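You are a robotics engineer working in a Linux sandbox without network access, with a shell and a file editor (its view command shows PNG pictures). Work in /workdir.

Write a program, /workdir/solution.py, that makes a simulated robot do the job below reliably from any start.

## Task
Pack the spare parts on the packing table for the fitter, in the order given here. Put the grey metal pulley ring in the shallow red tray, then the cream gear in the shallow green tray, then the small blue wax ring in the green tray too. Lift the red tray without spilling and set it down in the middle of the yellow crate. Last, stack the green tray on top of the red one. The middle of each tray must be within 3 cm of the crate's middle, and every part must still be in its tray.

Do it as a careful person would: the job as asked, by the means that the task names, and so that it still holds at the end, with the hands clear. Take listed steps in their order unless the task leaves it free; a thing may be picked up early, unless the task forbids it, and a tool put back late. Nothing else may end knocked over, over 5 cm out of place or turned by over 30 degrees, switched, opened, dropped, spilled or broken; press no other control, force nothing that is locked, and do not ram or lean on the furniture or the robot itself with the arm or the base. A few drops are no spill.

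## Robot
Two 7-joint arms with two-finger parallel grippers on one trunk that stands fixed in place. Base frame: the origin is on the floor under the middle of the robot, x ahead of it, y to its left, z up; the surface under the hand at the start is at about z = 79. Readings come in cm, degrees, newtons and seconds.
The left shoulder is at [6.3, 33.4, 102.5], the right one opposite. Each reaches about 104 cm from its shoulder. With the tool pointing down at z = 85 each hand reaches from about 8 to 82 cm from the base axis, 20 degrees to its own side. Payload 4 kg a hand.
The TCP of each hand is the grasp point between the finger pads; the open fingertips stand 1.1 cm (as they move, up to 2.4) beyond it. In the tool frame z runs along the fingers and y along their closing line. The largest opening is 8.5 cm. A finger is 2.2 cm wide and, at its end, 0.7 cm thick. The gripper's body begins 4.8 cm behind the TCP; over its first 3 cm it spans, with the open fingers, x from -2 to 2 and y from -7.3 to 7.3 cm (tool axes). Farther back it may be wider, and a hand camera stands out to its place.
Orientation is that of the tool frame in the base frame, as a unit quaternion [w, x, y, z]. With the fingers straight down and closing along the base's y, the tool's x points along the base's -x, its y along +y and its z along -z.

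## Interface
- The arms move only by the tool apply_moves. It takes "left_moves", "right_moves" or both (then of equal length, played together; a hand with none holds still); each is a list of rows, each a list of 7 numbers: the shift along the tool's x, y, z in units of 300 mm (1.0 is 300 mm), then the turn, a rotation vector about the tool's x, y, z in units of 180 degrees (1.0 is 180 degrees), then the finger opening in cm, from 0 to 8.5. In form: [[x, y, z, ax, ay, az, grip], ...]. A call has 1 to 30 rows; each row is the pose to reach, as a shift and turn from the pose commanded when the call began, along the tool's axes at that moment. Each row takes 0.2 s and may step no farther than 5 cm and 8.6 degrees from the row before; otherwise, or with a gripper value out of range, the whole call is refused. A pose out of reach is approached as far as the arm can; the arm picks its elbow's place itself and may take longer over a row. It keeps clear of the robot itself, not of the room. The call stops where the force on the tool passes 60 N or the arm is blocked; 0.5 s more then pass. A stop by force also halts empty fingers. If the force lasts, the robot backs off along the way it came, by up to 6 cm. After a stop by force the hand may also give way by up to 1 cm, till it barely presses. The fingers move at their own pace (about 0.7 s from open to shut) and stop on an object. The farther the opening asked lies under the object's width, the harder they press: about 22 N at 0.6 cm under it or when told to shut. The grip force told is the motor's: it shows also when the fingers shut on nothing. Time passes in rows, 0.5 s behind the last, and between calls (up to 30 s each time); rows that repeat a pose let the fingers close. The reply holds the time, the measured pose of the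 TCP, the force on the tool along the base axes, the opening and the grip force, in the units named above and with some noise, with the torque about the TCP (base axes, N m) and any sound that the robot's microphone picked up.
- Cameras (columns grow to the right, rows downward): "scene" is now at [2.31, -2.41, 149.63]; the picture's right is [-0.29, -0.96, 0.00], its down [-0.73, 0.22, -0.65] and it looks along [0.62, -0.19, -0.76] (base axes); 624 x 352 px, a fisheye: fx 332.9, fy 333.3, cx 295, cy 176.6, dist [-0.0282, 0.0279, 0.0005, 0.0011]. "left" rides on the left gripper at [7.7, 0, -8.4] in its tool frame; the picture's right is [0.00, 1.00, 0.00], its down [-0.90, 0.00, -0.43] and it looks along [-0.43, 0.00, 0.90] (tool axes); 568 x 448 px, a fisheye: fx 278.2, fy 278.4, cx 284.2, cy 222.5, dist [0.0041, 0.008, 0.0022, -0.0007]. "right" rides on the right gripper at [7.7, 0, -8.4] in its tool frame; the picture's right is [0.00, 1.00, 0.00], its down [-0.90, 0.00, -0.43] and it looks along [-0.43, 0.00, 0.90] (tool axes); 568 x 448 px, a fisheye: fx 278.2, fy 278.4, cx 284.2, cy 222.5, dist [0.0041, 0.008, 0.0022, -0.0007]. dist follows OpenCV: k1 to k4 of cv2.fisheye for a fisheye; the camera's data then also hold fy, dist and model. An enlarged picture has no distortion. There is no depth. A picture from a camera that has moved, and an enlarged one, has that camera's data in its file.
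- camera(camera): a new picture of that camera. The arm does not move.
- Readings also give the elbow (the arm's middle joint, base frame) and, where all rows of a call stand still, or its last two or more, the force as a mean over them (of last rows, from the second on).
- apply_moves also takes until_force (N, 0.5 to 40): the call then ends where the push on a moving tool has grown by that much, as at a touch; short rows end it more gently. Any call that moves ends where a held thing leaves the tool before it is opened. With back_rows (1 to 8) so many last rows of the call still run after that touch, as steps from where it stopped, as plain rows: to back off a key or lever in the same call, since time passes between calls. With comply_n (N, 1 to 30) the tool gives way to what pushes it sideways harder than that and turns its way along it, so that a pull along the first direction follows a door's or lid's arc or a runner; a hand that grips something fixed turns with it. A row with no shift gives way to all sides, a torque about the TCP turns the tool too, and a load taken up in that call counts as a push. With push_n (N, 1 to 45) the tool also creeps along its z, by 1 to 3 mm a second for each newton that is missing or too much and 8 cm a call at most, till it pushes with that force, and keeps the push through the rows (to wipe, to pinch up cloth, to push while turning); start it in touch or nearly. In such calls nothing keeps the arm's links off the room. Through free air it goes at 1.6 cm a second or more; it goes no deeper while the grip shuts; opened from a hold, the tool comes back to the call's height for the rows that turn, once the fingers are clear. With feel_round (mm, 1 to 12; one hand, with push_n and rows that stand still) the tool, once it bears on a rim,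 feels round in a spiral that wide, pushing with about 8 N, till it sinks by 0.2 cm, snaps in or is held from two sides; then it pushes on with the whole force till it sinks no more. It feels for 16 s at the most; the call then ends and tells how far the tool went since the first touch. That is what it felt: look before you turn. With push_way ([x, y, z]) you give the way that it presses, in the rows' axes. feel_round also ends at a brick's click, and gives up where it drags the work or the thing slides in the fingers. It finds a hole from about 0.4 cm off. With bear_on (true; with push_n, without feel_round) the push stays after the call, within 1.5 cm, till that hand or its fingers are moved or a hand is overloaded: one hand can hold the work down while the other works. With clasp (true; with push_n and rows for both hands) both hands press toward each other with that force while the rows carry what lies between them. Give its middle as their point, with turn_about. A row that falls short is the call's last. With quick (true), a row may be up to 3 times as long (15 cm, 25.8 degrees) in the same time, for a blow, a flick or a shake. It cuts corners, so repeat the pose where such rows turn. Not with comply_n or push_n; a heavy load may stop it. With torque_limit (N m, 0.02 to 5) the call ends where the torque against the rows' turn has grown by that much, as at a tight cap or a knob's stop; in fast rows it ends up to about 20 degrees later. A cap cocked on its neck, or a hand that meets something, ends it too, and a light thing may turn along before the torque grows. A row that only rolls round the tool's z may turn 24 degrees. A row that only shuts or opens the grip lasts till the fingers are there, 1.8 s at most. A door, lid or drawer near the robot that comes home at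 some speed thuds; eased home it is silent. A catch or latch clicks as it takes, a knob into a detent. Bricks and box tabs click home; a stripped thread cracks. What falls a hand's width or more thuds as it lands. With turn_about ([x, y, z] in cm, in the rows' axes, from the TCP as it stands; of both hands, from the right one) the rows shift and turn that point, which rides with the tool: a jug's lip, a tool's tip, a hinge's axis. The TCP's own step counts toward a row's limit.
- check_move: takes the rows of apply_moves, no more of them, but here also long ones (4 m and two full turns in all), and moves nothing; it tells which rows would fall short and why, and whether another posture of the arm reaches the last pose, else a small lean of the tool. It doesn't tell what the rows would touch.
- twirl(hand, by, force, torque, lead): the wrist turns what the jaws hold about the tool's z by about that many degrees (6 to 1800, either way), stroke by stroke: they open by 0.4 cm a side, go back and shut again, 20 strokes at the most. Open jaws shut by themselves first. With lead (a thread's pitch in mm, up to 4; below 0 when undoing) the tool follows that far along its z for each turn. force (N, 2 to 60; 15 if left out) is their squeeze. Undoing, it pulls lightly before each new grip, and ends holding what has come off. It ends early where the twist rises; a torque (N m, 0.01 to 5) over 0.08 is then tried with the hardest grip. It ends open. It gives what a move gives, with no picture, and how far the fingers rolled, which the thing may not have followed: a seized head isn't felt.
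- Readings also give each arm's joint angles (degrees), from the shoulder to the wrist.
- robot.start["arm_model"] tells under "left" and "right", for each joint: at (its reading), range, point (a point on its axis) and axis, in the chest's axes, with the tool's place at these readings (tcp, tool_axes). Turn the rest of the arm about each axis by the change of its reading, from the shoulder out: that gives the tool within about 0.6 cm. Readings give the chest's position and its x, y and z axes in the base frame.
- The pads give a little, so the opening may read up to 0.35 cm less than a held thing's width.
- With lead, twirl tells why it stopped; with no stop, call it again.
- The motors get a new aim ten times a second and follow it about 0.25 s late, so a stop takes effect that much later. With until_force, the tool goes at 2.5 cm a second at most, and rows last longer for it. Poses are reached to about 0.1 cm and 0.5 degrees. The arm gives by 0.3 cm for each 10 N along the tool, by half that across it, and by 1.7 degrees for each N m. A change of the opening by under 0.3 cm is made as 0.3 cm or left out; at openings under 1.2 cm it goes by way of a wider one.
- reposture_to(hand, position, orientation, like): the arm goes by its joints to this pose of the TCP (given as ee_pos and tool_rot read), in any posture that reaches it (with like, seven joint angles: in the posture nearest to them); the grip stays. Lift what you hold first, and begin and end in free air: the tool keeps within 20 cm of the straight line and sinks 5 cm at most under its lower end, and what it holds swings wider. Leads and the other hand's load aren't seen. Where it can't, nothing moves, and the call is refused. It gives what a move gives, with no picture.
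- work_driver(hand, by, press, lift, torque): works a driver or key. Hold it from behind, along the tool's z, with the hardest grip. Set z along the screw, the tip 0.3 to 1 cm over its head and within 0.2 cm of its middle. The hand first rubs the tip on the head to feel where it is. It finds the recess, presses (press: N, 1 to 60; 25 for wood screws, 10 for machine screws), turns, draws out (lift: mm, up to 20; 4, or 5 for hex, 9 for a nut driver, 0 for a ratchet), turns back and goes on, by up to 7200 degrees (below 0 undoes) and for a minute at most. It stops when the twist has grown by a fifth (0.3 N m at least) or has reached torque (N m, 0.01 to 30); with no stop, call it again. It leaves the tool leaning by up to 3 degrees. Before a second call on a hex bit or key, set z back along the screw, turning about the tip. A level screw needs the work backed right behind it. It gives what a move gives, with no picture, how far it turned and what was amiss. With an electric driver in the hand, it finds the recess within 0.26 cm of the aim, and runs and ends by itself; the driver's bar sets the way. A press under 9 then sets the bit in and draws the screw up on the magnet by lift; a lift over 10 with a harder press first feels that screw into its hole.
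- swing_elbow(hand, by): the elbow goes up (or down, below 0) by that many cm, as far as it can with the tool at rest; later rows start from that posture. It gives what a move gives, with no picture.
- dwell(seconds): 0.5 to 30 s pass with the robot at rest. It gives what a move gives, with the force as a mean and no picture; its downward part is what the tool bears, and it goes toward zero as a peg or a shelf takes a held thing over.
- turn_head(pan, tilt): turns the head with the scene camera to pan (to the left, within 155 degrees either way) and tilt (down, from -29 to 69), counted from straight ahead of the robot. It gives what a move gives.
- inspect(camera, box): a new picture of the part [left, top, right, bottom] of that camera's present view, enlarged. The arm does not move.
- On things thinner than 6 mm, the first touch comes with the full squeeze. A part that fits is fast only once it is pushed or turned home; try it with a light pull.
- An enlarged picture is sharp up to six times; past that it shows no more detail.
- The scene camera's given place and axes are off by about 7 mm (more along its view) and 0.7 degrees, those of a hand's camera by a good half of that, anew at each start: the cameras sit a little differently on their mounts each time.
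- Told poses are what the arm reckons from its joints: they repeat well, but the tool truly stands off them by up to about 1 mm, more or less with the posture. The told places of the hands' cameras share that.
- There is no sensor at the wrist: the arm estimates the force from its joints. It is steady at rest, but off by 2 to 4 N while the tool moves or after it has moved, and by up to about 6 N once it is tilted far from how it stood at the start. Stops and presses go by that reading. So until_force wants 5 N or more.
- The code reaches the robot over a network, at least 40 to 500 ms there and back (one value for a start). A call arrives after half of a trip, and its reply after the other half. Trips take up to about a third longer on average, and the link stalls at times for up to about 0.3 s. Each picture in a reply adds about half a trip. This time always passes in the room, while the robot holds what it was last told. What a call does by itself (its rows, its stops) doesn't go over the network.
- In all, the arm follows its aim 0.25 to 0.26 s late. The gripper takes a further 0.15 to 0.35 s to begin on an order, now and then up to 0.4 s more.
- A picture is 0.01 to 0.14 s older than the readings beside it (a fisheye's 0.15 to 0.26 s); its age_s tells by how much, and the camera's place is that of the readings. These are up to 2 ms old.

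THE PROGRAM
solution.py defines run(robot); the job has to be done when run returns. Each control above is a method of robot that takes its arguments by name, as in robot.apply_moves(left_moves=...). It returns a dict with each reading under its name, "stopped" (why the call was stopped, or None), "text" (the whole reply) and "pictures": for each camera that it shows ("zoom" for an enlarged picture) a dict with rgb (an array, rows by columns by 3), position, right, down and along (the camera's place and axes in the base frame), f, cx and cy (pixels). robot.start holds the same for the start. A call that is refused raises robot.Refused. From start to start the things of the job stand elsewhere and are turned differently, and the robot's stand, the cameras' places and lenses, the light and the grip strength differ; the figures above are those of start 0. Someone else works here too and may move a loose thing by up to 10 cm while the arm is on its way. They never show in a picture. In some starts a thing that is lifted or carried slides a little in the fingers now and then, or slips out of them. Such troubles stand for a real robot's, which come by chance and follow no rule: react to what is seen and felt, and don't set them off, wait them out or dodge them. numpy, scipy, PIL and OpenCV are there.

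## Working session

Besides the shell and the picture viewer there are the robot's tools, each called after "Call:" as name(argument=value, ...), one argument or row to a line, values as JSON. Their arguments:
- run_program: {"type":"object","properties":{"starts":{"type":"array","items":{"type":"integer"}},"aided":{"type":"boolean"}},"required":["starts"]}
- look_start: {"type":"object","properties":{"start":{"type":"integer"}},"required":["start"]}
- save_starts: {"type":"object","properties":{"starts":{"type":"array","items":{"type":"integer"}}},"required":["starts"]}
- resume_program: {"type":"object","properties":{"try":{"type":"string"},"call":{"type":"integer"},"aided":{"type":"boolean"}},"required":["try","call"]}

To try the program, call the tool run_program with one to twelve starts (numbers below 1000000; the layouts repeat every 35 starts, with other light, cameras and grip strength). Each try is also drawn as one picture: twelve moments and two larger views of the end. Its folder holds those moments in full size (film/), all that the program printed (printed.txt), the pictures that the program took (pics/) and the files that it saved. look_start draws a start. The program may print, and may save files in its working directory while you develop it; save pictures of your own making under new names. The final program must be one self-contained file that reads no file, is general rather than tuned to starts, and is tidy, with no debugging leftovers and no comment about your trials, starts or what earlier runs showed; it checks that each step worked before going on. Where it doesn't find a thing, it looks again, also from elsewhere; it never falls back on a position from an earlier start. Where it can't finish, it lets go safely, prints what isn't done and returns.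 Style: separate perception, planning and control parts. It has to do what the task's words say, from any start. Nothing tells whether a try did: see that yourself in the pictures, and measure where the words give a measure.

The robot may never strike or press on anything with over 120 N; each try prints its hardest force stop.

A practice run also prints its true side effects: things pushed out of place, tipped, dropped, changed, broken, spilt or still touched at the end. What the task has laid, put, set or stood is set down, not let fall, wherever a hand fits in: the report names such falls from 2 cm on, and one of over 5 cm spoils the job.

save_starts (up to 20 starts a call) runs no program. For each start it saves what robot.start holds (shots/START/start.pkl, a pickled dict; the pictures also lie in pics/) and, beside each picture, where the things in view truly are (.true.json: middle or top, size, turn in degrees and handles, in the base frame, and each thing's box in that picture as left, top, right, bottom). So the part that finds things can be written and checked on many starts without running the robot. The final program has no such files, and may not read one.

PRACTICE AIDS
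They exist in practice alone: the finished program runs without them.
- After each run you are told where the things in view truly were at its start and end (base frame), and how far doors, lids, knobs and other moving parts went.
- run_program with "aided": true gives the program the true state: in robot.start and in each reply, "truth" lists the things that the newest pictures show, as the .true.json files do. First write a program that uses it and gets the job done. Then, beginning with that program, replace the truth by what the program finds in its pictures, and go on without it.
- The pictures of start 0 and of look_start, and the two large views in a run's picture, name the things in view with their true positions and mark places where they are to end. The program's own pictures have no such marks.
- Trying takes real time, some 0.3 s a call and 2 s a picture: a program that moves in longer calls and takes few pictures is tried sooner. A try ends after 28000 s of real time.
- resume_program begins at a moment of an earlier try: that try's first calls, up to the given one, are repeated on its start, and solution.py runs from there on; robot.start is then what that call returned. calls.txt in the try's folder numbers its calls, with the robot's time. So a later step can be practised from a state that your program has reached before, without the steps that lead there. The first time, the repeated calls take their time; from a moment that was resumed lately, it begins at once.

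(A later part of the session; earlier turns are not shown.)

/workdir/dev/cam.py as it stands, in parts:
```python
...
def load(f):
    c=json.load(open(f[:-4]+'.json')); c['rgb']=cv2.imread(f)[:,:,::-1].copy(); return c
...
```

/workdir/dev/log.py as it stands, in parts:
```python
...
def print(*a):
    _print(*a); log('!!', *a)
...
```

View /workdir/runs/029_start305/film.png

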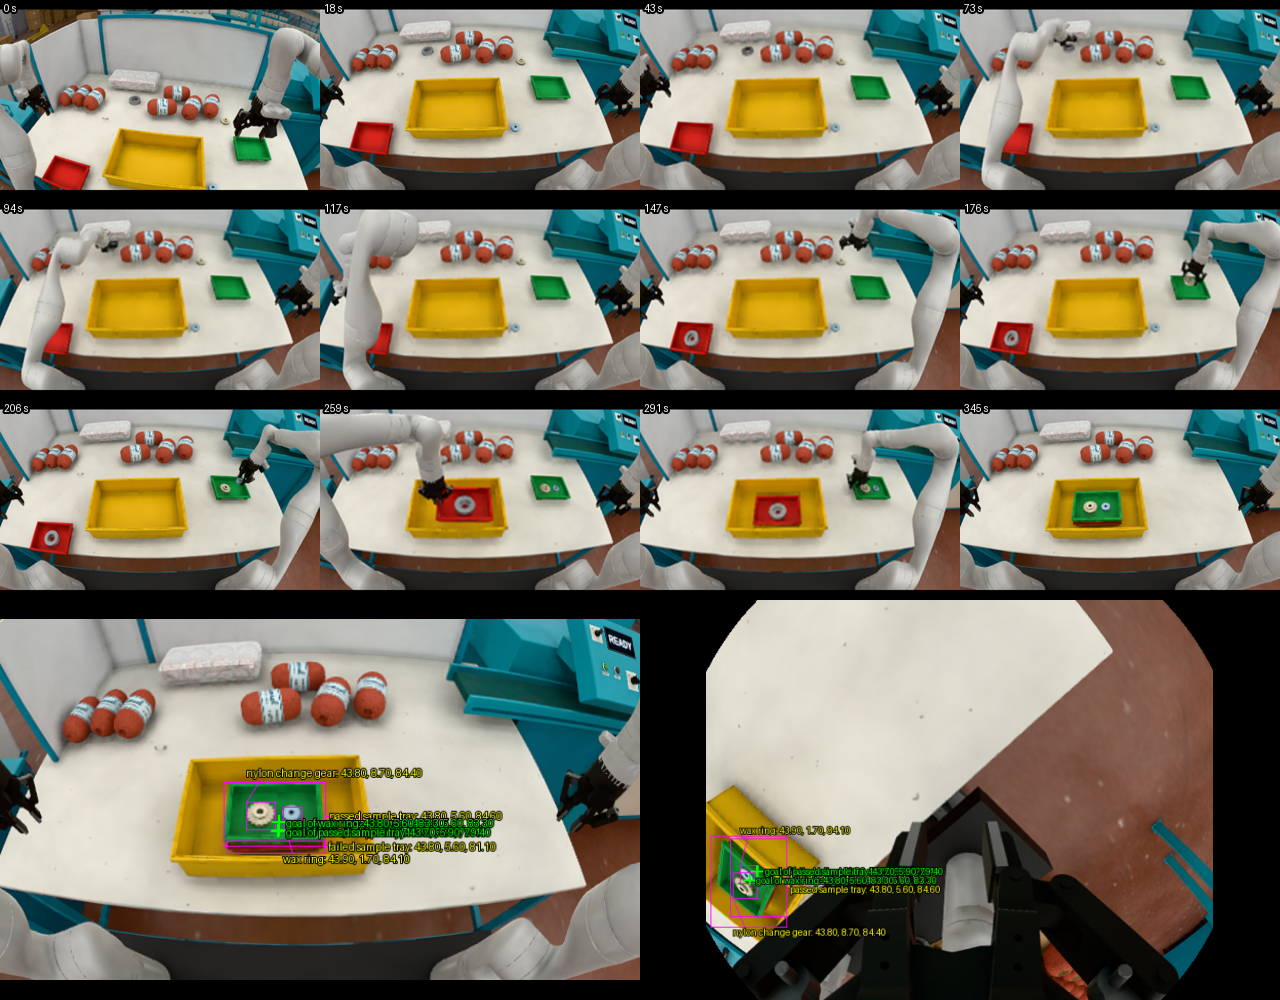

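Call:
run_program(
  starts=[312,313,314,315,316,317,318,319,320,321,322,323],
)

```text
start 312: the program ran to its end; ended at 260 s after 140 calls; force stops 0; side effects: none; picture: runs/030_start312/film.png
truly, at the start (base frame, cm): bare pulley middle [58.0, 16.1, 80.0], turned -74.0 degrees; failed sample tray top [36.8, 26.1, 79.4], turned -90.0 degrees; nylon change gear middle [74.2, -70.6, 80.1], turned 44.0 degrees; passed sample tray top [54.4, -52.0, 79.4], turned -90.0 degrees; wax ring middle [33.2, -47.6, 79.8], turned 87.0 degrees; failed sample tray middle [36.8, 26.1, 80.7], turned -90.0 degrees; steamed yarn crate top [50.7, -18.9, 79.4], turned 0.0 degrees; passed sample tray middle [54.4, -52.0, 80.7], turned -90.0 degrees; steamed yarn crate middle [50.7, -18.9, 84.0], turned 0.0 degrees; cartridge fuse middle [68.0, 19.3, 79.5], turned -90.0 degrees; rust yarn ball middle [87.9, 3.5, 83.9]
truly, at the end (base frame, cm): bare pulley middle [50.9, -19.0, 80.8], turned -153.0 degrees; failed sample tray top [50.9, -18.9, 79.8], turned 180.0 degrees; nylon change gear middle [53.8, -19.1, 84.4], turned 137.0 degrees; passed sample tray top [50.8, -19.0, 83.3], turned 0.0 degrees; wax ring middle [46.9, -19.0, 84.1], turned 162.0 degrees; failed sample tray middle [50.9, -18.9, 81.1], turned 180.0 degrees; steamed yarn crate top [50.7, -18.9, 79.4], turned 0.0 degrees; passed sample tray middle [50.8, -19.0, 84.6], turned 0.0 degrees

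start 313: the program ran to its end; ended at 292 s after 150 calls; force stops 0; side effects: none; picture: runs/030_start313/film.png
truly, at the start (base frame, cm): bare pulley middle [66.6, 44.3, 80.0], turned 131.0 degrees; failed sample tray top [47.9, 69.0, 79.4], turned -90.0 degrees; nylon change gear middle [42.5, -11.0, 80.1], turned -4.0 degrees; passed sample tray top [40.3, -31.1, 79.4], turned -90.0 degrees; wax ring middle [25.3, -21.5, 79.8], turned 79.0 degrees; failed sample tray middle [47.9, 69.0, 80.7], turned -90.0 degrees; steamed yarn crate top [46.3, 16.4, 79.4], turned 23.0 degrees; passed sample tray middle [40.3, -31.1, 80.7], turned -90.0 degrees; steamed yarn crate middle [46.3, 16.4, 84.0], turned 23.0 degrees
truly, at the end (base frame, cm): bare pulley middle [46.4, 16.3, 80.8], turned 96.0 degrees; failed sample tray top [46.5, 16.5, 79.8], turned -157.0 degrees; nylon change gear middle [43.7, 15.3, 84.4], turned 79.0 degrees; passed sample tray top [46.6, 16.5, 83.3], turned 23.0 degrees; wax ring middle [50.3, 18.1, 84.1], turned 87.0 degrees; failed sample tray middle [46.5, 16.5, 81.1], turned -157.0 degrees; steamed yarn crate top [46.3, 16.4, 79.4], turned 23.0 degrees; passed sample tray middle [46.6, 16.5, 84.6], turned 23.0 degrees; cartridge fuse middle [63.0, 54.9, 79.5], turned -90.0 degrees
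The pulley ring: it slipped out of the fingers.

start 314: the program ran to its end; ended at 259 s after 149 calls; force stops 0; side effects: none; picture: runs/030_start314/film.png
truly, at the start (base frame, cm): bare pulley middle [75.5, 29.7, 80.0], turned 90.0 degrees; failed sample tray top [36.7, 47.5, 79.4], turned -90.0 degrees; nylon change gear middle [75.9, -39.3, 80.1], turned 166.0 degrees; passed sample tray top [37.2, -43.4, 79.4], turned -90.0 degrees; wax ring middle [30.8, -18.1, 79.8], turned 167.0 degrees; failed sample tray middle [36.7, 47.5, 80.7], turned -90.0 degrees; steamed yarn crate top [53.8, 2.9, 79.4], turned 94.0 degrees; passed sample tray middle [37.2, -43.4, 80.7], turned -90.0 degrees; steamed yarn crate middle [53.8, 2.9, 84.0], turned 94.0 degrees
truly, at the end (base frame, cm): bare pulley middle [53.9, 2.8, 80.8], turned 112.0 degrees; failed sample tray top [53.9, 2.8, 79.8], turned -86.0 degrees; nylon change gear middle [54.0, -0.3, 84.4], turned 155.0 degrees; passed sample tray top [53.8, 2.7, 83.3], turned -86.0 degrees; wax ring middle [53.6, 6.7, 84.1], turned 140.0 degrees; failed sample tray middle [53.9, 2.8, 81.1], turned -86.0 degrees; steamed yarn crate top [53.8, 2.9, 79.4], turned 94.0 degrees; passed sample tray middle [53.8, 2.7, 84.6], turned -86.0 degrees

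start 315: the program ran to its end; ended at 279 s after 151 calls; force stops 0; side effects: none; picture: runs/030_start315/film.png
truly, at the start (base frame, cm): bare pulley middle [63.2, 38.1, 80.0], turned -25.0 degrees; failed sample tray top [37.5, 33.0, 79.4], turned -90.0 degrees; nylon change gear middle [75.7, -44.0, 80.1], turned -37.0 degrees; passed sample tray top [37.9, -60.0, 79.4], turned -90.0 degrees; wax ring middle [31.0, -38.3, 79.8], turned -72.0 degrees; failed sample tray middle [37.5, 33.0, 80.7], turned -90.0 degrees; steamed yarn crate top [43.5, -9.2, 79.4], turned 57.0 degrees; passed sample tray middle [37.9, -60.0, 80.7], turned -90.0 degrees; steamed yarn crate middle [43.5, -9.2, 84.0], turned 57.0 degrees; rust yarn ball middle [82.9, 8.5, 83.9]; cartridge fuse middle [63.0, 26.5, 79.5], turned -90.0 degrees; rust yarn ball middle [85.5, -10.1, 83.9]
truly, at the end (base frame, cm): bare pulley middle [43.5, -9.4, 80.8], turned -58.0 degrees; failed sample tray top [43.4, -9.4, 79.8], turned -124.0 degrees; nylon change gear middle [45.0, -6.8, 84.4], turned -101.0 degrees; passed sample tray top [43.3, -9.3, 83.3], turned -124.0 degrees; wax ring middle [41.1, -12.5, 84.1], turned -151.0 degrees; failed sample tray middle [43.4, -9.4, 81.1], turned -124.0 degrees; steamed yarn crate top [43.5, -9.2, 79.4], turned 56.0 degrees; passed sample tray middle [43.3, -9.3, 84.6], turned -124.0 degrees

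start 316: the program ran to its end; ended at 236 s after 133 calls; force stops 0; side effects: none; picture: runs/030_start316/film.png
truly, at the start (base frame, cm): bare pulley middle [51.8, 28.9, 80.0], turned -133.0 degrees; failed sample tray top [51.1, 53.0, 79.4], turned -90.0 degrees; nylon change gear middle [50.9, -37.0, 80.1], turned -152.0 degrees; passed sample tray top [57.2, -58.5, 79.4], turned -90.0 degrees; wax ring middle [58.3, -37.7, 79.8], turned 88.0 degrees; failed sample tray middle [51.1, 53.0, 80.7], turned -90.0 degrees; steamed yarn crate top [62.0, -6.0, 79.4], turned 167.0 degrees; passed sample tray middle [57.2, -58.5, 80.7], turned -90.0 degrees; steamed yarn crate middle [62.0, -6.0, 84.0], turned 167.0 degrees
truly, at the end (base frame, cm): bare pulley middle [62.3, -6.4, 80.8], turned 154.0 degrees; failed sample tray top [62.3, -6.2, 79.8], turned 167.0 degrees; nylon change gear middle [59.3, -5.5, 84.4], turned -105.0 degrees; passed sample tray top [62.3, -6.2, 83.3], turned -13.0 degrees; wax ring middle [66.1, -7.2, 84.1], turned 135.0 degrees; failed sample tray middle [62.3, -6.2, 81.1], turned 167.0 degrees; steamed yarn crate top [62.0, -6.0, 79.4], turned 167.0 degrees; passed sample tray middle [62.3, -6.2, 84.6], turned -13.0 degrees

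start 317: the program ran to its end; ended at 272 s after 159 calls; force stops 0; side effects: none; picture: runs/030_start317/film.png
truly, at the start (base frame, cm): bare pulley middle [52.4, 33.8, 80.0], turned -6.0 degrees; failed sample tray top [61.0, 55.3, 79.4], turned -90.0 degrees; nylon change gear middle [52.4, -43.9, 80.1], turned 108.0 degrees; passed sample tray top [68.0, -48.5, 79.4], turned -90.0 degrees; wax ring middle [40.0, -38.3, 79.8], turned -29.0 degrees; failed sample tray middle [61.0, 55.3, 80.7], turned -90.0 degrees; steamed yarn crate top [49.2, -2.5, 79.4], turned 86.0 degrees; passed sample tray middle [68.0, -48.5, 80.7], turned -90.0 degrees; steamed yarn crate middle [49.2, -2.5, 84.0], turned 86.0 degrees
truly, at the end (base frame, cm): bare pulley middle [49.4, -2.8, 80.8], turned 19.0 degrees; failed sample tray top [49.3, -2.8, 79.8], turned -94.0 degrees; nylon change gear middle [49.1, -5.8, 84.4], turned 87.0 degrees; passed sample tray top [49.3, -2.8, 83.3], turned -95.0 degrees; wax ring middle [49.6, 1.1, 84.1], turned -47.0 degrees; failed sample tray middle [49.3, -2.8, 81.1], turned -94.0 degrees; steamed yarn crate top [49.2, -2.5, 79.4], turned 86.0 degrees; passed sample tray middle [49.3, -2.8, 84.6], turned -95.0 degrees
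The wax ring: something has been moved.

start 318: the program ran to its end; ended at 264 s after 140 calls; force stops 0; side effects: none; picture: runs/030_start318/film.png
truly, at the start (base frame, cm): bare pulley middle [71.9, 33.6, 80.0], turned 130.0 degrees; failed sample tray top [28.6, 54.5, 79.4], turned -90.0 degrees; nylon change gear middle [71.4, -18.3, 80.1], turned 120.0 degrees; passed sample tray top [38.1, -26.4, 79.4], turned -90.0 degrees; wax ring middle [53.4, -19.1, 79.8], turned 35.0 degrees; failed sample tray middle [28.6, 54.5, 80.7], turned -90.0 degrees; steamed yarn crate top [39.7, 9.1, 79.4], turned -167.0 degrees; passed sample tray middle [38.1, -26.4, 80.7], turned -90.0 degrees; steamed yarn crate middle [39.7, 9.1, 84.0], turned -167.0 degrees; cartridge fuse middle [63.0, 56.9, 79.5], turned -90.0 degrees
truly, at the end (base frame, cm): bare pulley middle [39.6, 9.1, 80.8], turned 98.0 degrees; failed sample tray top [39.5, 9.2, 79.8], turned -167.0 degrees; nylon change gear middle [42.3, 9.8, 84.4], turned 133.0 degrees; passed sample tray top [39.4, 9.2, 83.3], turned -167.0 degrees; wax ring middle [35.7, 7.9, 84.1], turned -11.0 degrees; failed sample tray middle [39.5, 9.2, 81.1], turned -167.0 degrees; steamed yarn crate top [39.7, 9.1, 79.4], turned -167.0 degrees; passed sample tray middle [39.4, 9.2, 84.6], turned -167.0 degrees; cartridge fuse middle [63.0, 56.9, 79.5], turned -90.0 degrees

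start 319: the program ran to its end; ended at 241 s after 135 calls; force stops 0; side effects: none; picture: runs/030_start319/film.png
truly, at the start (base frame, cm): bare pulley middle [90.0, 26.0, 80.0], turned -58.0 degrees; failed sample tray top [43.7, 60.8, 79.4], turned -90.0 degrees; nylon change gear middle [52.7, -47.0, 80.1], turned -24.0 degrees; passed sample tray top [39.3, -52.0, 79.4], turned -90.0 degrees; wax ring middle [49.4, -19.0, 79.8], turned -151.0 degrees; failed sample tray middle [43.7, 60.8, 80.7], turned -90.0 degrees; steamed yarn crate top [48.8, 15.6, 79.4], turned -163.0 degrees; passed sample tray middle [39.3, -52.0, 80.7], turned -90.0 degrees
truly, at the end (base frame, cm): bare pulley middle [49.1, 15.6, 80.8], turned -131.0 degrees; failed sample tray top [49.1, 15.7, 79.8], turned -163.0 degrees; nylon change gear middle [46.2, 14.9, 84.4], turned 51.0 degrees; passed sample tray top [49.2, 15.8, 83.3], turned 17.0 degrees; wax ring middle [52.9, 17.0, 84.1], turned -108.0 degrees; failed sample tray middle [49.1, 15.7, 81.1], turned -163.0 degrees; steamed yarn crate top [48.8, 15.6, 79.4], turned -163.0 degrees; passed sample tray middle [49.2, 15.8, 84.6], turned 17.0 degrees

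start 320: the program ran to its end; ended at 323 s after 165 calls; force stops 0; side effects: none; picture: runs/030_start320/film.png
truly, at the start (base frame, cm): bare pulley middle [85.6, 28.8, 80.0], turned 35.0 degrees; failed sample tray top [47.1, 43.7, 79.4], turned -90.0 degrees; nylon change gear middle [87.0, -40.3, 80.1], turned -66.0 degrees; passed sample tray top [55.9, -64.0, 79.4], turned -90.0 degrees; wax ring middle [59.3, -45.9, 79.8], turned -180.0 degrees; failed sample tray middle [47.1, 43.7, 80.7], turned -90.0 degrees; steamed yarn crate top [48.1, -12.7, 79.4], turned 10.0 degrees; passed sample tray middle [55.9, -64.0, 80.7], turned -90.0 degrees; steamed yarn crate middle [48.1, -12.7, 84.0], turned 10.0 degrees
truly, at the end (base frame, cm): bare pulley middle [48.3, -13.1, 80.8], turned -29.0 degrees; failed sample tray top [48.2, -12.9, 79.8], turned -170.0 degrees; nylon change gear middle [51.4, -12.6, 84.4], turned 3.0 degrees; passed sample tray top [48.5, -13.1, 83.3], turned 9.0 degrees; wax ring middle [44.7, -13.6, 84.1], turned -110.0 degrees; failed sample tray middle [48.2, -12.9, 81.1], turned -170.0 degrees; steamed yarn crate top [48.1, -12.7, 79.4], turned 10.0 degrees; passed sample tray middle [48.5, -13.1, 84.6], turned 9.0 degrees
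The pulley ring: it does not show from close by.

start 321: the program ran to its end; ended at 238 s after 138 calls; force stops 0; side effects: none; picture: runs/030_start321/film.png
truly, at the start (base frame, cm): bare pulley middle [73.5, 30.0, 80.0], turned 101.0 degrees; failed sample tray top [52.2, 42.3, 79.4], turned -90.0 degrees; nylon change gear middle [69.4, -48.4, 80.1], turned 33.0 degrees; passed sample tray top [50.8, -49.5, 79.4], turned -90.0 degrees; wax ring middle [26.0, -36.6, 79.8], turned -54.0 degrees; failed sample tray middle [52.2, 42.3, 80.7], turned -90.0 degrees; steamed yarn crate top [53.0, -9.1, 79.4], turned -5.0 degrees; passed sample tray middle [50.8, -49.5, 80.7], turned -90.0 degrees; steamed yarn crate middle [53.0, -9.1, 84.0], turned -5.0 degrees
truly, at the end (base frame, cm): bare pulley middle [53.1, -9.0, 80.8], turned 22.0 degrees; failed sample tray top [53.1, -8.9, 79.8], turned 175.0 degrees; nylon change gear middle [50.1, -8.8, 84.4], turned 134.0 degrees; passed sample tray top [53.2, -9.0, 83.3], turned -4.0 degrees; wax ring middle [57.1, -9.3, 84.1], turned -28.0 degrees; failed sample tray middle [53.1, -8.9, 81.1], turned 175.0 degrees; steamed yarn crate top [53.0, -9.1, 79.4], turned -5.0 degrees; passed sample tray middle [53.2, -9.0, 84.6], turned -4.0 degrees

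start 322: the program ran to its end; ended at 252 s after 141 calls; force stops 0; side effects: none; picture: runs/030_start322/film.png
truly, at the start (base frame, cm): bare pulley middle [86.2, 30.5, 80.0], turned -132.0 degrees; failed sample tray top [33.8, 53.7, 79.4], turned -90.0 degrees; nylon change gear middle [45.1, -19.3, 80.1], turned -120.0 degrees; passed sample tray top [63.1, -39.4, 79.4], turned -90.0 degrees; wax ring middle [30.1, -5.1, 79.8], turned 42.0 degrees; failed sample tray middle [33.8, 53.7, 80.7], turned -90.0 degrees; steamed yarn crate top [54.9, 19.9, 79.4], turned 10.0 degrees; passed sample tray middle [63.1, -39.4, 80.7], turned -90.0 degrees; steamed yarn crate middle [54.9, 19.9, 84.0], turned 10.0 degrees
truly, at the end (base frame, cm): bare pulley middle [55.1, 19.8, 80.8], turned 134.0 degrees; failed sample tray top [55.0, 19.8, 79.8], turned -170.0 degrees; nylon change gear middle [52.1, 19.4, 84.4], turned -49.0 degrees; passed sample tray top [55.1, 19.8, 83.3], turned 10.0 degrees; wax ring middle [58.8, 20.6, 84.1], turned 67.0 degrees; failed sample tray middle [55.0, 19.8, 81.1], turned -170.0 degrees; steamed yarn crate top [54.9, 19.9, 79.4], turned 10.0 degrees; passed sample tray middle [55.1, 19.8, 84.6], turned 10.0 degrees

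start 323: the program ran to its end; ended at 290 s after 155 calls; force stops 0; side effects: none; picture: runs/030_start323/film.png
truly, at the start (base frame, cm): bare pulley middle [69.1, 12.1, 80.0], turned -9.0 degrees; failed sample tray top [46.9, 26.5, 79.4], turned -90.0 degrees; nylon change gear middle [72.4, -38.8, 80.1], turned 140.0 degrees; passed sample tray top [41.7, -63.5, 79.4], turned -90.0 degrees; wax ring middle [29.6, -28.7, 79.8], turned -134.0 degrees; failed sample tray middle [46.9, 26.5, 80.7], turned -90.0 degrees; steamed yarn crate top [49.0, -14.3, 79.4], turned -90.0 degrees; passed sample tray middle [41.7, -63.5, 80.7], turned -90.0 degrees; steamed yarn crate middle [49.0, -14.3, 84.0], turned -90.0 degrees
truly, at the end (base frame, cm): bare pulley middle [49.0, -14.6, 80.8], turned -115.0 degrees; failed sample tray top [49.0, -14.7, 79.8], turned -90.0 degrees; nylon change gear middle [48.9, -17.8, 84.4], turned 96.0 degrees; passed sample tray top [48.9, -14.7, 83.3], turned -90.0 degrees; wax ring middle [48.9, -10.7, 84.1], turned 12.0 degrees; failed sample tray middle [49.0, -14.7, 81.1], turned -90.0 degrees; steamed yarn crate top [49.0, -14.3, 79.4], turned -90.0 degrees; passed sample tray middle [48.9, -14.7, 84.6], turned -90.0 degrees
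The gear: it slipped out of the fingers.
```

Call:
run_program(
  starts=[324,325,326,327,328,329,330,331,332,333,334],
)

```text
start 324: the program ran to its end; ended at 263 s after 146 calls; force stops 0; side effects: none; picture: runs/031_start324/film.png
truly, at the start (base frame, cm): bare pulley middle [79.2, 34.0, 80.0], turned -34.0 degrees; failed sample tray top [51.7, 60.5, 79.4], turned -90.0 degrees; nylon change gear middle [61.3, -28.2, 80.1], turned 78.0 degrees; passed sample tray top [40.2, -33.7, 79.4], turned -90.0 degrees; wax ring middle [41.3, -18.6, 79.8], turned 133.0 degrees; failed sample tray middle [51.7, 60.5, 80.7], turned -90.0 degrees; steamed yarn crate top [44.1, 11.9, 79.4], turned 11.0 degrees; passed sample tray middle [40.2, -33.7, 80.7], turned -90.0 degrees; steamed yarn crate middle [44.1, 11.9, 84.0], turned 11.0 degrees; cartridge fuse middle [63.0, 52.5, 79.5], turned -90.0 degrees
truly, at the end (base frame, cm): bare pulley middle [44.2, 11.7, 80.8], turned -80.0 degrees; failed sample tray top [44.2, 11.8, 79.8], turned -168.0 degrees; nylon change gear middle [47.1, 12.4, 84.4], turned 165.0 degrees; passed sample tray top [44.2, 11.8, 83.3], turned 12.0 degrees; wax ring middle [40.3, 11.1, 84.1], turned -141.0 degrees; failed sample tray middle [44.2, 11.8, 81.1], turned -168.0 degrees; steamed yarn crate top [44.1, 11.9, 79.4], turned 11.0 degrees; passed sample tray middle [44.2, 11.8, 84.6], turned 12.0 degrees; cartridge fuse middle [63.0, 52.5, 79.5], turned -90.0 degrees
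The pulley ring: something has been moved.

start 325: the program ran to its end; ended at 251 s after 148 calls; force stops 0; side effects: none; picture: runs/031_start325/film.png
truly, at the start (base frame, cm): bare pulley middle [60.2, 60.6, 80.0], turned 69.0 degrees; failed sample tray top [29.6, 46.5, 79.4], turned -90.0 degrees; nylon change gear middle [59.0, -37.7, 80.1], turned -106.0 degrees; passed sample tray top [42.2, -36.1, 79.4], turned -90.0 degrees; wax ring middle [31.0, -21.8, 79.8], turned 89.0 degrees; failed sample tray middle [29.6, 46.5, 80.7], turned -90.0 degrees; steamed yarn crate top [42.9, 15.3, 79.4], turned 179.0 degrees; passed sample tray middle [42.2, -36.1, 80.7], turned -90.0 degrees; steamed yarn crate middle [42.9, 15.3, 84.0], turned 179.0 degrees
truly, at the end (base frame, cm): bare pulley middle [42.6, 15.2, 80.8], turned -37.0 degrees; failed sample tray top [42.7, 15.3, 79.8], turned 179.0 degrees; nylon change gear middle [45.5, 15.1, 84.4], turned -31.0 degrees; passed sample tray top [42.5, 15.3, 83.3], turned -1.0 degrees; wax ring middle [38.6, 15.2, 84.1], turned 118.0 degrees; failed sample tray middle [42.7, 15.3, 81.1], turned 179.0 degrees; steamed yarn crate top [42.9, 15.3, 79.4], turned 179.0 degrees; passed sample tray middle [42.5, 15.3, 84.6], turned -1.0 degrees; cartridge fuse middle [63.0, 50.0, 79.5], turned -90.0 degrees

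start 326: the program ran to its end; ended at 325 s after 194 calls; force stops 0; side effects: none; picture: runs/031_start326/film.png
truly, at the start (base frame, cm): bare pulley middle [79.3, 34.5, 80.0], turned -143.0 degrees; failed sample tray top [53.2, 31.9, 79.4], turned -90.0 degrees; nylon change gear middle [63.6, -51.2, 80.1], turned -159.0 degrees; passed sample tray top [33.3, -50.3, 79.4], turned -90.0 degrees; wax ring middle [32.7, -13.3, 79.8], turned 124.0 degrees; failed sample tray middle [53.2, 31.9, 80.7], turned -90.0 degrees; steamed yarn crate top [58.8, -4.3, 79.4], turned -99.0 degrees; passed sample tray middle [33.3, -50.3, 80.7], turned -90.0 degrees
truly, at the end (base frame, cm): bare pulley middle [57.7, -4.3, 80.8], turned -151.0 degrees; failed sample tray top [57.5, -4.2, 79.8], turned -99.0 degrees; nylon change gear middle [57.0, -7.2, 84.4], turned 130.0 degrees; passed sample tray top [57.4, -4.2, 83.3], turned -99.0 degrees; wax ring middle [58.1, -0.3, 84.1], turned -20.0 degrees; failed sample tray middle [57.5, -4.2, 81.1], turned -99.0 degrees; steamed yarn crate top [58.8, -4.3, 79.4], turned -99.0 degrees; passed sample tray middle [57.4, -4.2, 84.6], turned -99.0 degrees
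The gear: it slipped out of the fingers.

start 327: the program ran to its end; ended at 291 s after 141 calls; force stops 0; side effects: none; picture: runs/031_start327/film.png
truly, at the start (base frame, cm): bare pulley middle [84.9, 24.2, 80.0], turned -41.0 degrees; failed sample tray top [58.5, 40.9, 79.4], turned -90.0 degrees; nylon change gear middle [81.6, -36.8, 80.1], turned 41.0 degrees; passed sample tray top [50.3, -51.1, 79.4], turned -90.0 degrees; wax ring middle [35.3, -35.0, 79.8], turned 85.0 degrees; failed sample tray middle [58.5, 40.9, 80.7], turned -90.0 degrees; steamed yarn crate top [51.5, -9.3, 79.4], turned -160.0 degrees; passed sample tray middle [50.3, -51.1, 80.7], turned -90.0 degrees; steamed yarn crate middle [51.5, -9.3, 84.0], turned -160.0 degrees
truly, at the end (base frame, cm): bare pulley middle [51.5, -9.6, 80.8], turned -97.0 degrees; failed sample tray top [51.5, -9.4, 79.8], turned -161.0 degrees; nylon change gear middle [54.2, -8.4, 84.4], turned 121.0 degrees; passed sample tray top [51.4, -9.5, 83.3], turned 20.0 degrees; wax ring middle [47.8, -10.7, 84.1], turned 104.0 degrees; failed sample tray middle [51.5, -9.4, 81.1], turned -161.0 degrees; steamed yarn crate top [51.5, -9.3, 79.4], turned -160.0 degrees; passed sample tray middle [51.4, -9.5, 84.6], turned 20.0 degrees

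start 328: the program ran to its end; ended at 278 s after 147 calls; force stops 0; side effects: none; picture: runs/031_start328/film.png
truly, at the start (base frame, cm): bare pulley middle [91.4, 33.4, 80.0], turned -171.0 degrees; failed sample tray top [47.2, 67.6, 79.4], turned -90.0 degrees; nylon change gear middle [71.0, -21.6, 80.1], turned 124.0 degrees; passed sample tray top [62.9, -44.1, 79.4], turned -90.0 degrees; wax ring middle [37.1, -8.3, 79.8], turned 15.0 degrees; failed sample tray middle [47.2, 67.6, 80.7], turned -90.0 degrees; steamed yarn crate top [52.2, 21.6, 79.4], turned 172.0 degrees; passed sample tray middle [62.9, -44.1, 80.7], turned -90.0 degrees
truly, at the end (base frame, cm): bare pulley middle [52.4, 21.6, 80.8], turned 107.0 degrees; failed sample tray top [52.4, 21.7, 79.8], turned 173.0 degrees; nylon change gear middle [49.4, 22.3, 84.4], turned 177.0 degrees; passed sample tray top [52.4, 21.7, 83.3], turned -7.0 degrees; wax ring middle [56.3, 21.2, 84.1], turned 21.0 degrees; failed sample tray middle [52.4, 21.7, 81.1], turned 173.0 degrees; steamed yarn crate top [52.2, 21.6, 79.4], turned 172.0 degrees; passed sample tray middle [52.4, 21.7, 84.6], turned -7.0 degrees
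The wax ring: something has been moved.

start 329: the program ran to its end; ended at 304 s after 147 calls; force stops 0; side effects: none; picture: runs/031_start329/film.png
truly, at the start (base frame, cm): bare pulley middle [83.3, 38.3, 80.0], turned -137.0 degrees; failed sample tray top [38.6, 54.7, 79.4], turned -90.0 degrees; nylon change gear middle [77.3, -13.9, 80.1], turned -102.0 degrees; passed sample tray top [52.4, -36.2, 79.4], turned -90.0 degrees; wax ring middle [29.9, -13.2, 79.8], turned 6.0 degrees; failed sample tray middle [38.6, 54.7, 80.7], turned -90.0 degrees; steamed yarn crate top [43.7, 11.2, 79.4], turned 169.0 degrees; passed sample tray middle [52.4, -36.2, 80.7], turned -90.0 degrees; steamed yarn crate middle [43.7, 11.2, 84.0], turned 169.0 degrees
truly, at the end (base frame, cm): bare pulley middle [43.8, 11.0, 80.8], turned 155.0 degrees; failed sample tray top [43.8, 11.1, 79.8], turned 169.0 degrees; nylon change gear middle [46.7, 10.4, 84.4], turned -36.0 degrees; passed sample tray top [43.7, 11.0, 83.3], turned -10.0 degrees; wax ring middle [39.8, 11.7, 84.1], turned 5.0 degrees; failed sample tray middle [43.8, 11.1, 81.1], turned 169.0 degrees; steamed yarn crate top [43.7, 11.2, 79.4], turned 169.0 degrees; passed sample tray middle [43.7, 11.0, 84.6], turned -10.0 degrees; cartridge fuse middle [63.4, 47.0, 79.5], turned -90.0 degrees
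The pulley ring: something has been moved.

start 330: the program ran to its end; ended at 280 s after 154 calls; force stops 0; side effects: none; picture: runs/031_start330/film.png
truly, at the start (base frame, cm): bare pulley middle [50.8, 28.6, 80.0], turned 168.0 degrees; failed sample tray top [34.2, 18.3, 79.4], turned -90.0 degrees; nylon change gear middle [56.4, -45.7, 80.1], turned -58.0 degrees; passed sample tray top [50.1, -70.5, 79.4], turned -90.0 degrees; wax ring middle [31.8, -49.4, 79.8], turned 8.0 degrees; failed sample tray middle [34.2, 18.3, 80.7], turned -90.0 degrees; steamed yarn crate top [44.5, -18.0, 79.4], turned 26.0 degrees; passed sample tray middle [50.1, -70.5, 80.7], turned -90.0 degrees; steamed yarn crate middle [44.5, -18.0, 84.0], turned 26.0 degrees
truly, at the end (base frame, cm): bare pulley middle [44.5, -18.2, 80.8], turned 88.0 degrees; failed sample tray top [44.4, -18.1, 79.8], turned -155.0 degrees; nylon change gear middle [41.8, -19.4, 84.4], turned 27.0 degrees; passed sample tray top [44.5, -18.2, 83.3], turned 26.0 degrees; wax ring middle [48.1, -16.6, 84.1], turned 95.0 degrees; failed sample tray middle [44.4, -18.1, 81.1], turned -155.0 degrees; steamed yarn crate top [44.5, -18.0, 79.4], turned 26.0 degrees; passed sample tray middle [44.5, -18.2, 84.6], turned 26.0 degrees; steamed yarn crate middle [44.5, -18.0, 84.0], turned 26.0 degrees

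start 331: the program ran to its end; ended at 254 s after 153 calls; force stops 0; side effects: none; picture: runs/031_start331/film.png
truly, at the start (base frame, cm): bare pulley middle [83.6, 36.5, 80.0], turned -27.0 degrees; failed sample tray top [31.4, 66.5, 79.4], turned -90.0 degrees; nylon change gear middle [53.0, -16.5, 80.1], turned -139.0 degrees; passed sample tray top [48.7, -38.0, 79.4], turned -90.0 degrees; wax ring middle [32.5, -27.9, 79.8], turned -82.0 degrees; failed sample tray middle [31.4, 66.5, 80.7], turned -90.0 degrees; steamed yarn crate top [44.8, 20.9, 79.4], turned -44.0 degrees; passed sample tray middle [48.7, -38.0, 80.7], turned -90.0 degrees; steamed yarn crate middle [44.8, 20.9, 84.0], turned -44.0 degrees; cartridge fuse middle [63.0, 52.8, 79.5], turned -90.0 degrees
truly, at the end (base frame, cm): bare pulley middle [45.0, 21.3, 80.8], turned 33.0 degrees; failed sample tray top [44.9, 21.2, 79.8], turned -44.0 degrees; nylon change gear middle [42.5, 23.4, 84.4], turned -122.0 degrees; passed sample tray top [44.8, 21.2, 83.3], turned -44.0 degrees; wax ring middle [47.7, 18.6, 84.1], turned -82.0 degrees; failed sample tray middle [44.9, 21.2, 81.1], turned -44.0 degrees; steamed yarn crate top [44.8, 20.9, 79.4], turned -44.0 degrees; passed sample tray middle [44.8, 21.2, 84.6], turned -44.0 degrees; steamed yarn crate middle [44.8, 20.9, 84.0], turned -44.0 degrees; cartridge fuse middle [63.0, 52.8, 79.5], turned -90.0 degrees

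start 332: the program ran to its end; ended at 290 s after 156 calls; force stops 0; side effects: none; picture: runs/031_start332/film.png
truly, at the start (base frame, cm): bare pulley middle [61.3, 63.7, 80.0], turned 44.0 degrees; failed sample tray top [32.1, 57.3, 79.4], turned -90.0 degrees; nylon change gear middle [68.5, -34.2, 80.1], turned 11.0 degrees; passed sample tray top [51.7, -24.5, 79.4], turned -90.0 degrees; wax ring middle [26.7, -13.3, 79.8], turned -123.0 degrees; failed sample tray middle [32.1, 57.3, 80.7], turned -90.0 degrees; steamed yarn crate top [41.2, 13.2, 79.4], turned 85.0 degrees; passed sample tray middle [51.7, -24.5, 80.7], turned -90.0 degrees; steamed yarn crate middle [41.2, 13.2, 84.0], turned 85.0 degrees; cartridge fuse middle [63.0, 52.7, 79.5], turned -90.0 degrees
truly, at the end (base frame, cm): bare pulley middle [41.2, 13.1, 80.8], turned 25.0 degrees; failed sample tray top [41.1, 13.1, 79.8], turned -95.0 degrees; nylon change gear middle [41.5, 16.4, 84.4], turned 22.0 degrees; passed sample tray top [41.1, 13.3, 83.3], turned -95.0 degrees; wax ring middle [40.8, 9.4, 84.1], turned -140.0 degrees; failed sample tray middle [41.1, 13.1, 81.1], turned -95.0 degrees; steamed yarn crate top [41.2, 13.2, 79.4], turned 85.0 degrees; passed sample tray middle [41.1, 13.3, 84.6], turned -95.0 degrees; cartridge fuse middle [63.0, 52.7, 79.5], turned -90.0 degrees
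The wax ring: something has been moved.

start 333: the program ran to its end; ended at 340 s after 212 calls; force stops 0; side effects: none; picture: runs/031_start333/film.png
truly, at the start (base frame, cm): bare pulley middle [85.3, 48.5, 80.0], turned 168.0 degrees; failed sample tray top [47.4, 41.9, 79.4], turned -90.0 degrees; nylon change gear middle [80.8, -18.1, 80.1], turned -35.0 degrees; passed sample tray top [69.8, -45.5, 79.4], turned -90.0 degrees; wax ring middle [37.4, -12.2, 79.8], turned 10.0 degrees; failed sample tray middle [47.4, 41.9, 80.7], turned -90.0 degrees; steamed yarn crate top [58.6, 8.6, 79.4], turned -91.0 degrees; passed sample tray middle [69.8, -45.5, 80.7], turned -90.0 degrees; steamed yarn crate middle [58.6, 8.6, 84.0], turned -91.0 degrees
truly, at the end (base frame, cm): bare pulley middle [58.9, 8.6, 80.8], turned 118.0 degrees; failed sample tray top [58.8, 8.6, 79.8], turned -91.0 degrees; nylon change gear middle [58.7, 4.5, 84.4], turned -65.0 degrees; passed sample tray top [58.7, 8.7, 83.3], turned -91.0 degrees; wax ring middle [58.8, 11.5, 84.1], turned -136.0 degrees; failed sample tray middle [58.8, 8.6, 81.1], turned -91.0 degrees; steamed yarn crate top [58.6, 8.6, 79.4], turned -91.0 degrees; passed sample tray middle [58.7, 8.7, 84.6], turned -91.0 degrees
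The green tray: it slipped out of the fingers.

start 334: the program ran to its end; ended at 321 s after 151 calls; force stops 0; side effects: none; picture: runs/031_start334/film.png
truly, at the start (base frame, cm): bare pulley middle [82.7, 39.0, 80.0], turned -180.0 degrees; failed sample tray top [49.1, 49.6, 79.4], turned -90.0 degrees; nylon change gear middle [67.0, -33.2, 80.1], turned 149.0 degrees; passed sample tray top [43.8, -40.7, 79.4], turned -90.0 degrees; wax ring middle [30.1, -25.6, 79.8], turned 134.0 degrees; failed sample tray middle [49.1, 49.6, 80.7], turned -90.0 degrees; steamed yarn crate top [50.3, 3.0, 79.4], turned 148.0 degrees; passed sample tray middle [43.8, -40.7, 80.7], turned -90.0 degrees; steamed yarn crate middle [50.3, 3.0, 84.0], turned 148.0 degrees
truly, at the end (base frame, cm): bare pulley middle [50.5, 3.1, 80.8], turned 72.0 degrees; failed sample tray top [50.5, 3.3, 79.8], turned 148.0 degrees; nylon change gear middle [48.1, 4.9, 84.4], turned -167.0 degrees; passed sample tray top [50.6, 3.3, 83.3], turned -32.0 degrees; wax ring middle [54.0, 1.4, 84.1], turned 104.0 degrees; failed sample tray middle [50.5, 3.3, 81.1], turned 148.0 degrees; steamed yarn crate top [50.3, 3.0, 79.4], turned 148.0 degrees; passed sample tray middle [50.6, 3.3, 84.6], turned -32.0 degrees
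The wax ring: the fingers did not close on it as they should.
```

```bash
cd /workdir && md5sum solution.py dev/clean_v2.py runs/029_start300/solution.py runs/031_start334/solution.py && cat runs/0{29,30,31}_start*/printed.txt | sort | uniq -c && echo "tries with a slip: $(grep -l slipped runs/0{29,30,31}_start*/printed.txt | wc -l)" && grep -l "Not done\|Stopping" runs/0{29,30,31}_start*/printed.txt | wc -l
```

```text
ce7a9d75f7955b30129cfb85ae3cafed  solution.py
ce7a9d75f7955b30129cfb85ae3cafed  dev/clean_v2.py
ce7a9d75f7955b30129cfb85ae3cafed  runs/029_start300/solution.py
ce7a9d75f7955b30129cfb85ae3cafed  runs/031_start334/solution.py
      3 The gear: it slipped out of the fingers.
      1 The gear: something has been moved.
      1 The green tray: it slipped out of the fingers.
      1 The pulley ring: it does not show from close by.
      5 The pulley ring: it slipped out of the fingers.
      2 The pulley ring: something has been moved.
      3 The wax ring: something has been moved.
      1 The wax ring: the fingers did not close on it as they should.
tries with a slip: 6
0
```

View /workdir/runs/031_start333/film.png

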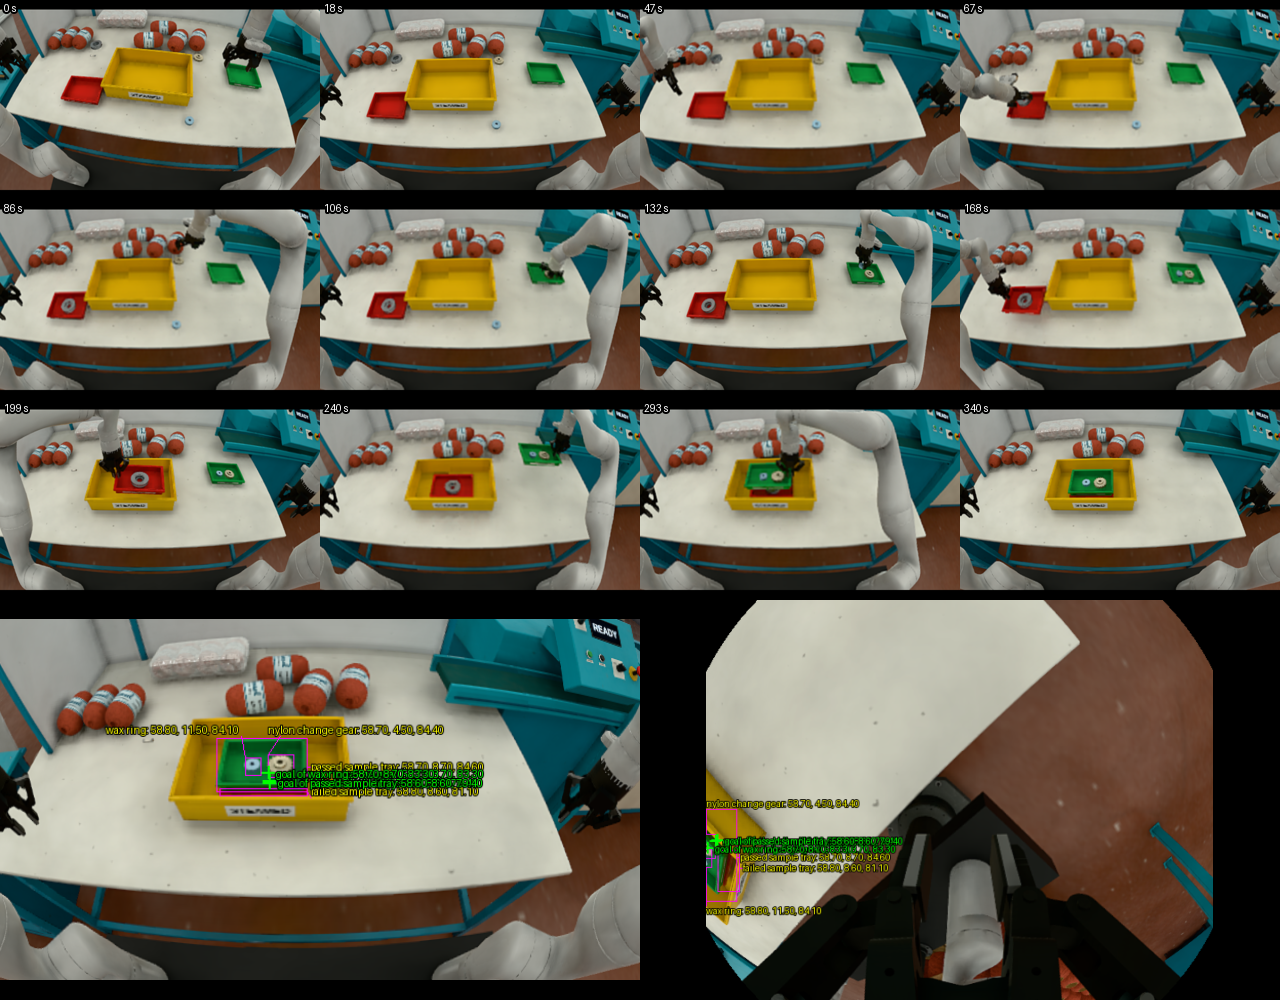

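View /workdir/runs/031_start334/film.png

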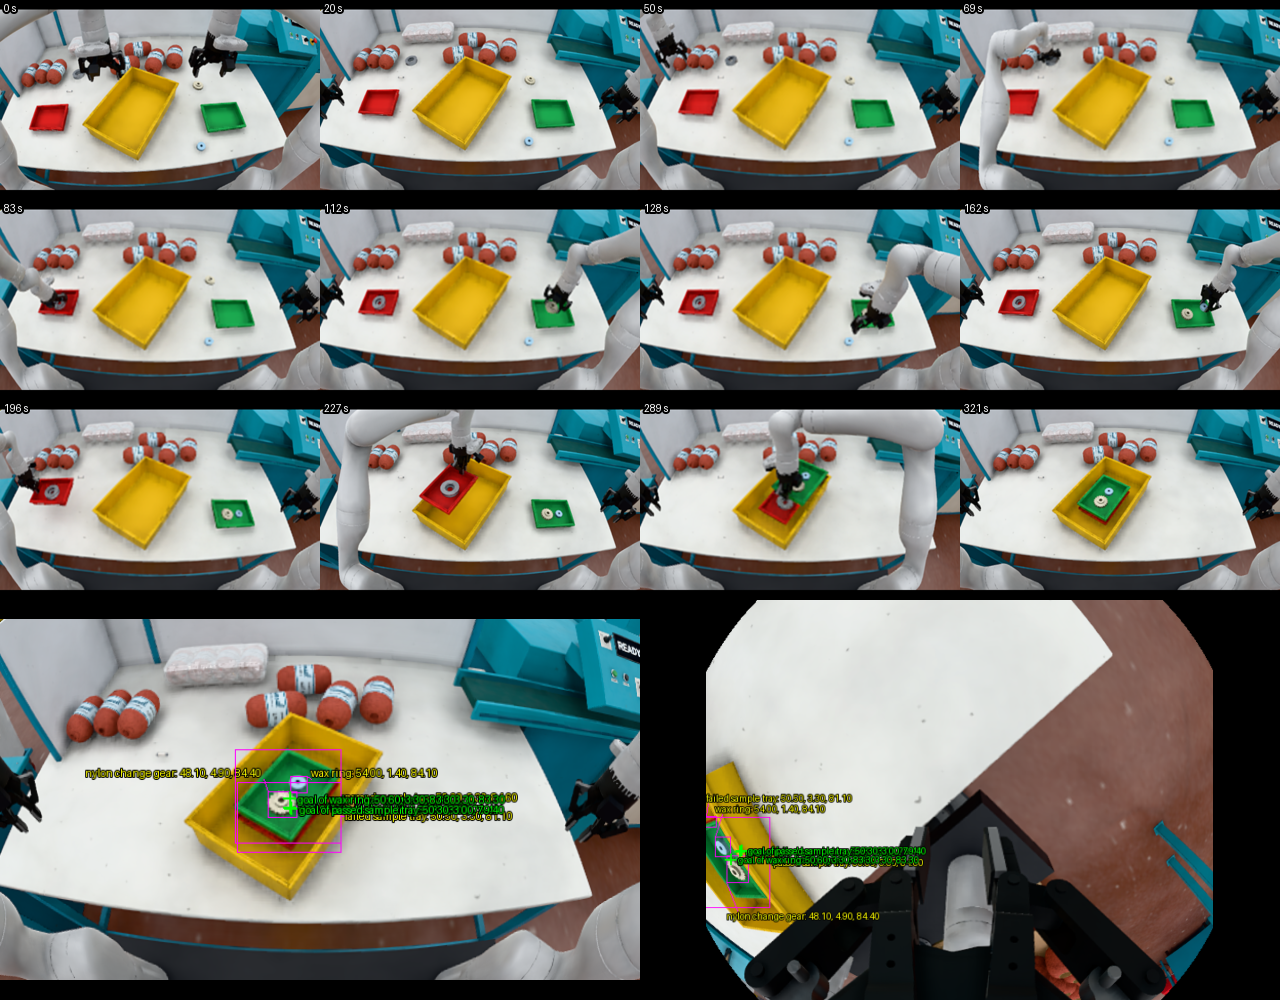

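```bash
cd /workdir && python3 - <<'EOF'
import json,glob
for s in (14,49):
    seen=set()
    for f in glob.glob(f'shots/{s}/**/*.true.json',recursive=True):
        t=json.load(open(f))
        if isinstance(t,dict): t=t.get('things',t)
        seen|={tuple(x['centre']) for x in t if x['name']=='cartridge fuse'}
    print('layout of 329, start',s,'fuse at',seen)
EOF
grep -h "fuse" runs/0*_start14/dev.txt | head -3
awk '$2>118 && $2<152' runs/031_start334/calls.txt; ls runs/031_start334/pics | grep right.png | tr '\n' ' '
```

```text
layout of 329, start 14 fuse at set()
layout of 329, start 49 fuse at set()
46 118.4 s apply_moves
47 120.1 s apply_moves
48 123.9 s apply_moves
49 124.3 s camera
50 127.8 s apply_moves
51 128.2 s camera
52 132.8 s apply_moves
53 133.2 s camera
54 137.1 s apply_moves
55 139.2 s apply_moves
56 141.1 s apply_moves
57 145.1 s apply_moves
58 145.5 s camera
59 149.2 s apply_moves
60 149.7 s camera
000_right.png 010_right.png 013_right.png 015_right.png 050_right.png 052_right.png 058_right.png 065_right.png 068_right.png 070_right.png 077_right.png 079_right.png 084_right.png 091_right.png 139_right.png 142_right.png 164_right.png 180_right.png 
```

Call:
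look_start(
  start=329,
)

```text
time: 0.0
left_ee_pos: [29.7, 58.55, 112.78]
left_tool_rot: [0.001, 0.001, 1.0, 0.0]
left_force: [0.0, 0.0, 0.0]
left_wrist_torque: [0.0, 0.0, 0.0]
left_grip_width: 8.51
left_grip_force: 0.1
left_joint angles: [-49.0, 4.6, -1.7, 86.7, 0.1, 88.6, -132.7]
left_elbow: [7.81, 35.91, 144.41]
right_ee_pos: [42.62, -17.21, 110.14]
right_tool_rot: [0.0, 0.0, 1.0, 0.0]
right_force: [0.0, 0.0, 0.0]
right_wrist_torque: [0.0, 0.0, 0.0]
right_grip_width: 8.51
right_grip_force: 0.1
right_joint angles: [-14.2, 18.4, -52.6, 81.7, 14.5, 87.0, 142.3]
right_elbow: [18.21, -36.91, 142.59]
chest position: [-0.01, -0.0, 102.47]
chest axes: [[1.0, -0.0002, 0.0], [0.0002, 1.0, 0.0], [0.0, 0.0, 1.0]]
head pan, tilt: [3.6, 68.8]
pictures: runs/032_start329/pics/000_scene.png, runs/032_start329/pics/000_right.png, runs/032_start329/pics/000_left.png
```

Call:
save_starts(
  starts=[329,154,189,224,259,294],
)

```text
shots/329: start.pkl, pics/000_scene.true.json, pics/000_right.true.json, pics/000_left.true.json
shots/154: start.pkl, pics/000_scene.true.json, pics/000_right.true.json, pics/000_left.true.json
shots/189: start.pkl, pics/000_scene.true.json, pics/000_right.true.json, pics/000_left.true.json
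shots/224: start.pkl, pics/000_scene.true.json, pics/000_right.true.json, pics/000_left.true.json
shots/259: start.pkl, pics/000_scene.true.json, pics/000_right.true.json, pics/000_left.true.json
shots/294: start.pkl, pics/000_scene.true.json, pics/000_right.true.json, pics/000_left.true.json
```

```bash
cd /workdir && python3 - <<'EOF'
import json,glob
for s in (329,154,189,224,259,294):
    seen=set()
    for f in glob.glob(f'shots/{s}/**/*.true.json',recursive=True):
        t=json.load(open(f))
        if isinstance(t,dict): t=t.get('things',t)
        seen|={tuple(x['centre']) for x in t if x['name']=='cartridge fuse'}
    print(s,'fuse at',seen)
from PIL import Image
ims=[Image.open(f'runs/031_start334/pics/{s}_right.png') for s in ['065','068','070']]
w,h=ims[0].size
o=Image.new('RGB',(3*w,h))
for k,i in enumerate(ims): o.paste(i,(k*w,0))
o.save('dev/wax334.png')
EOF
for n in 065 068 070; do python3 -c "import json;print(json.load(open('runs/031_start334/pics/${n}_right.json'))['position'])"; done
```

```text
329 fuse at set()
154 fuse at set()
189 fuse at set()
224 fuse at set()
259 fuse at set()
294 fuse at set()
[49.43, -38.26, 107.06]
[35.36, -23.76, 106.1]
[38.13, -30.15, 93.56]
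```

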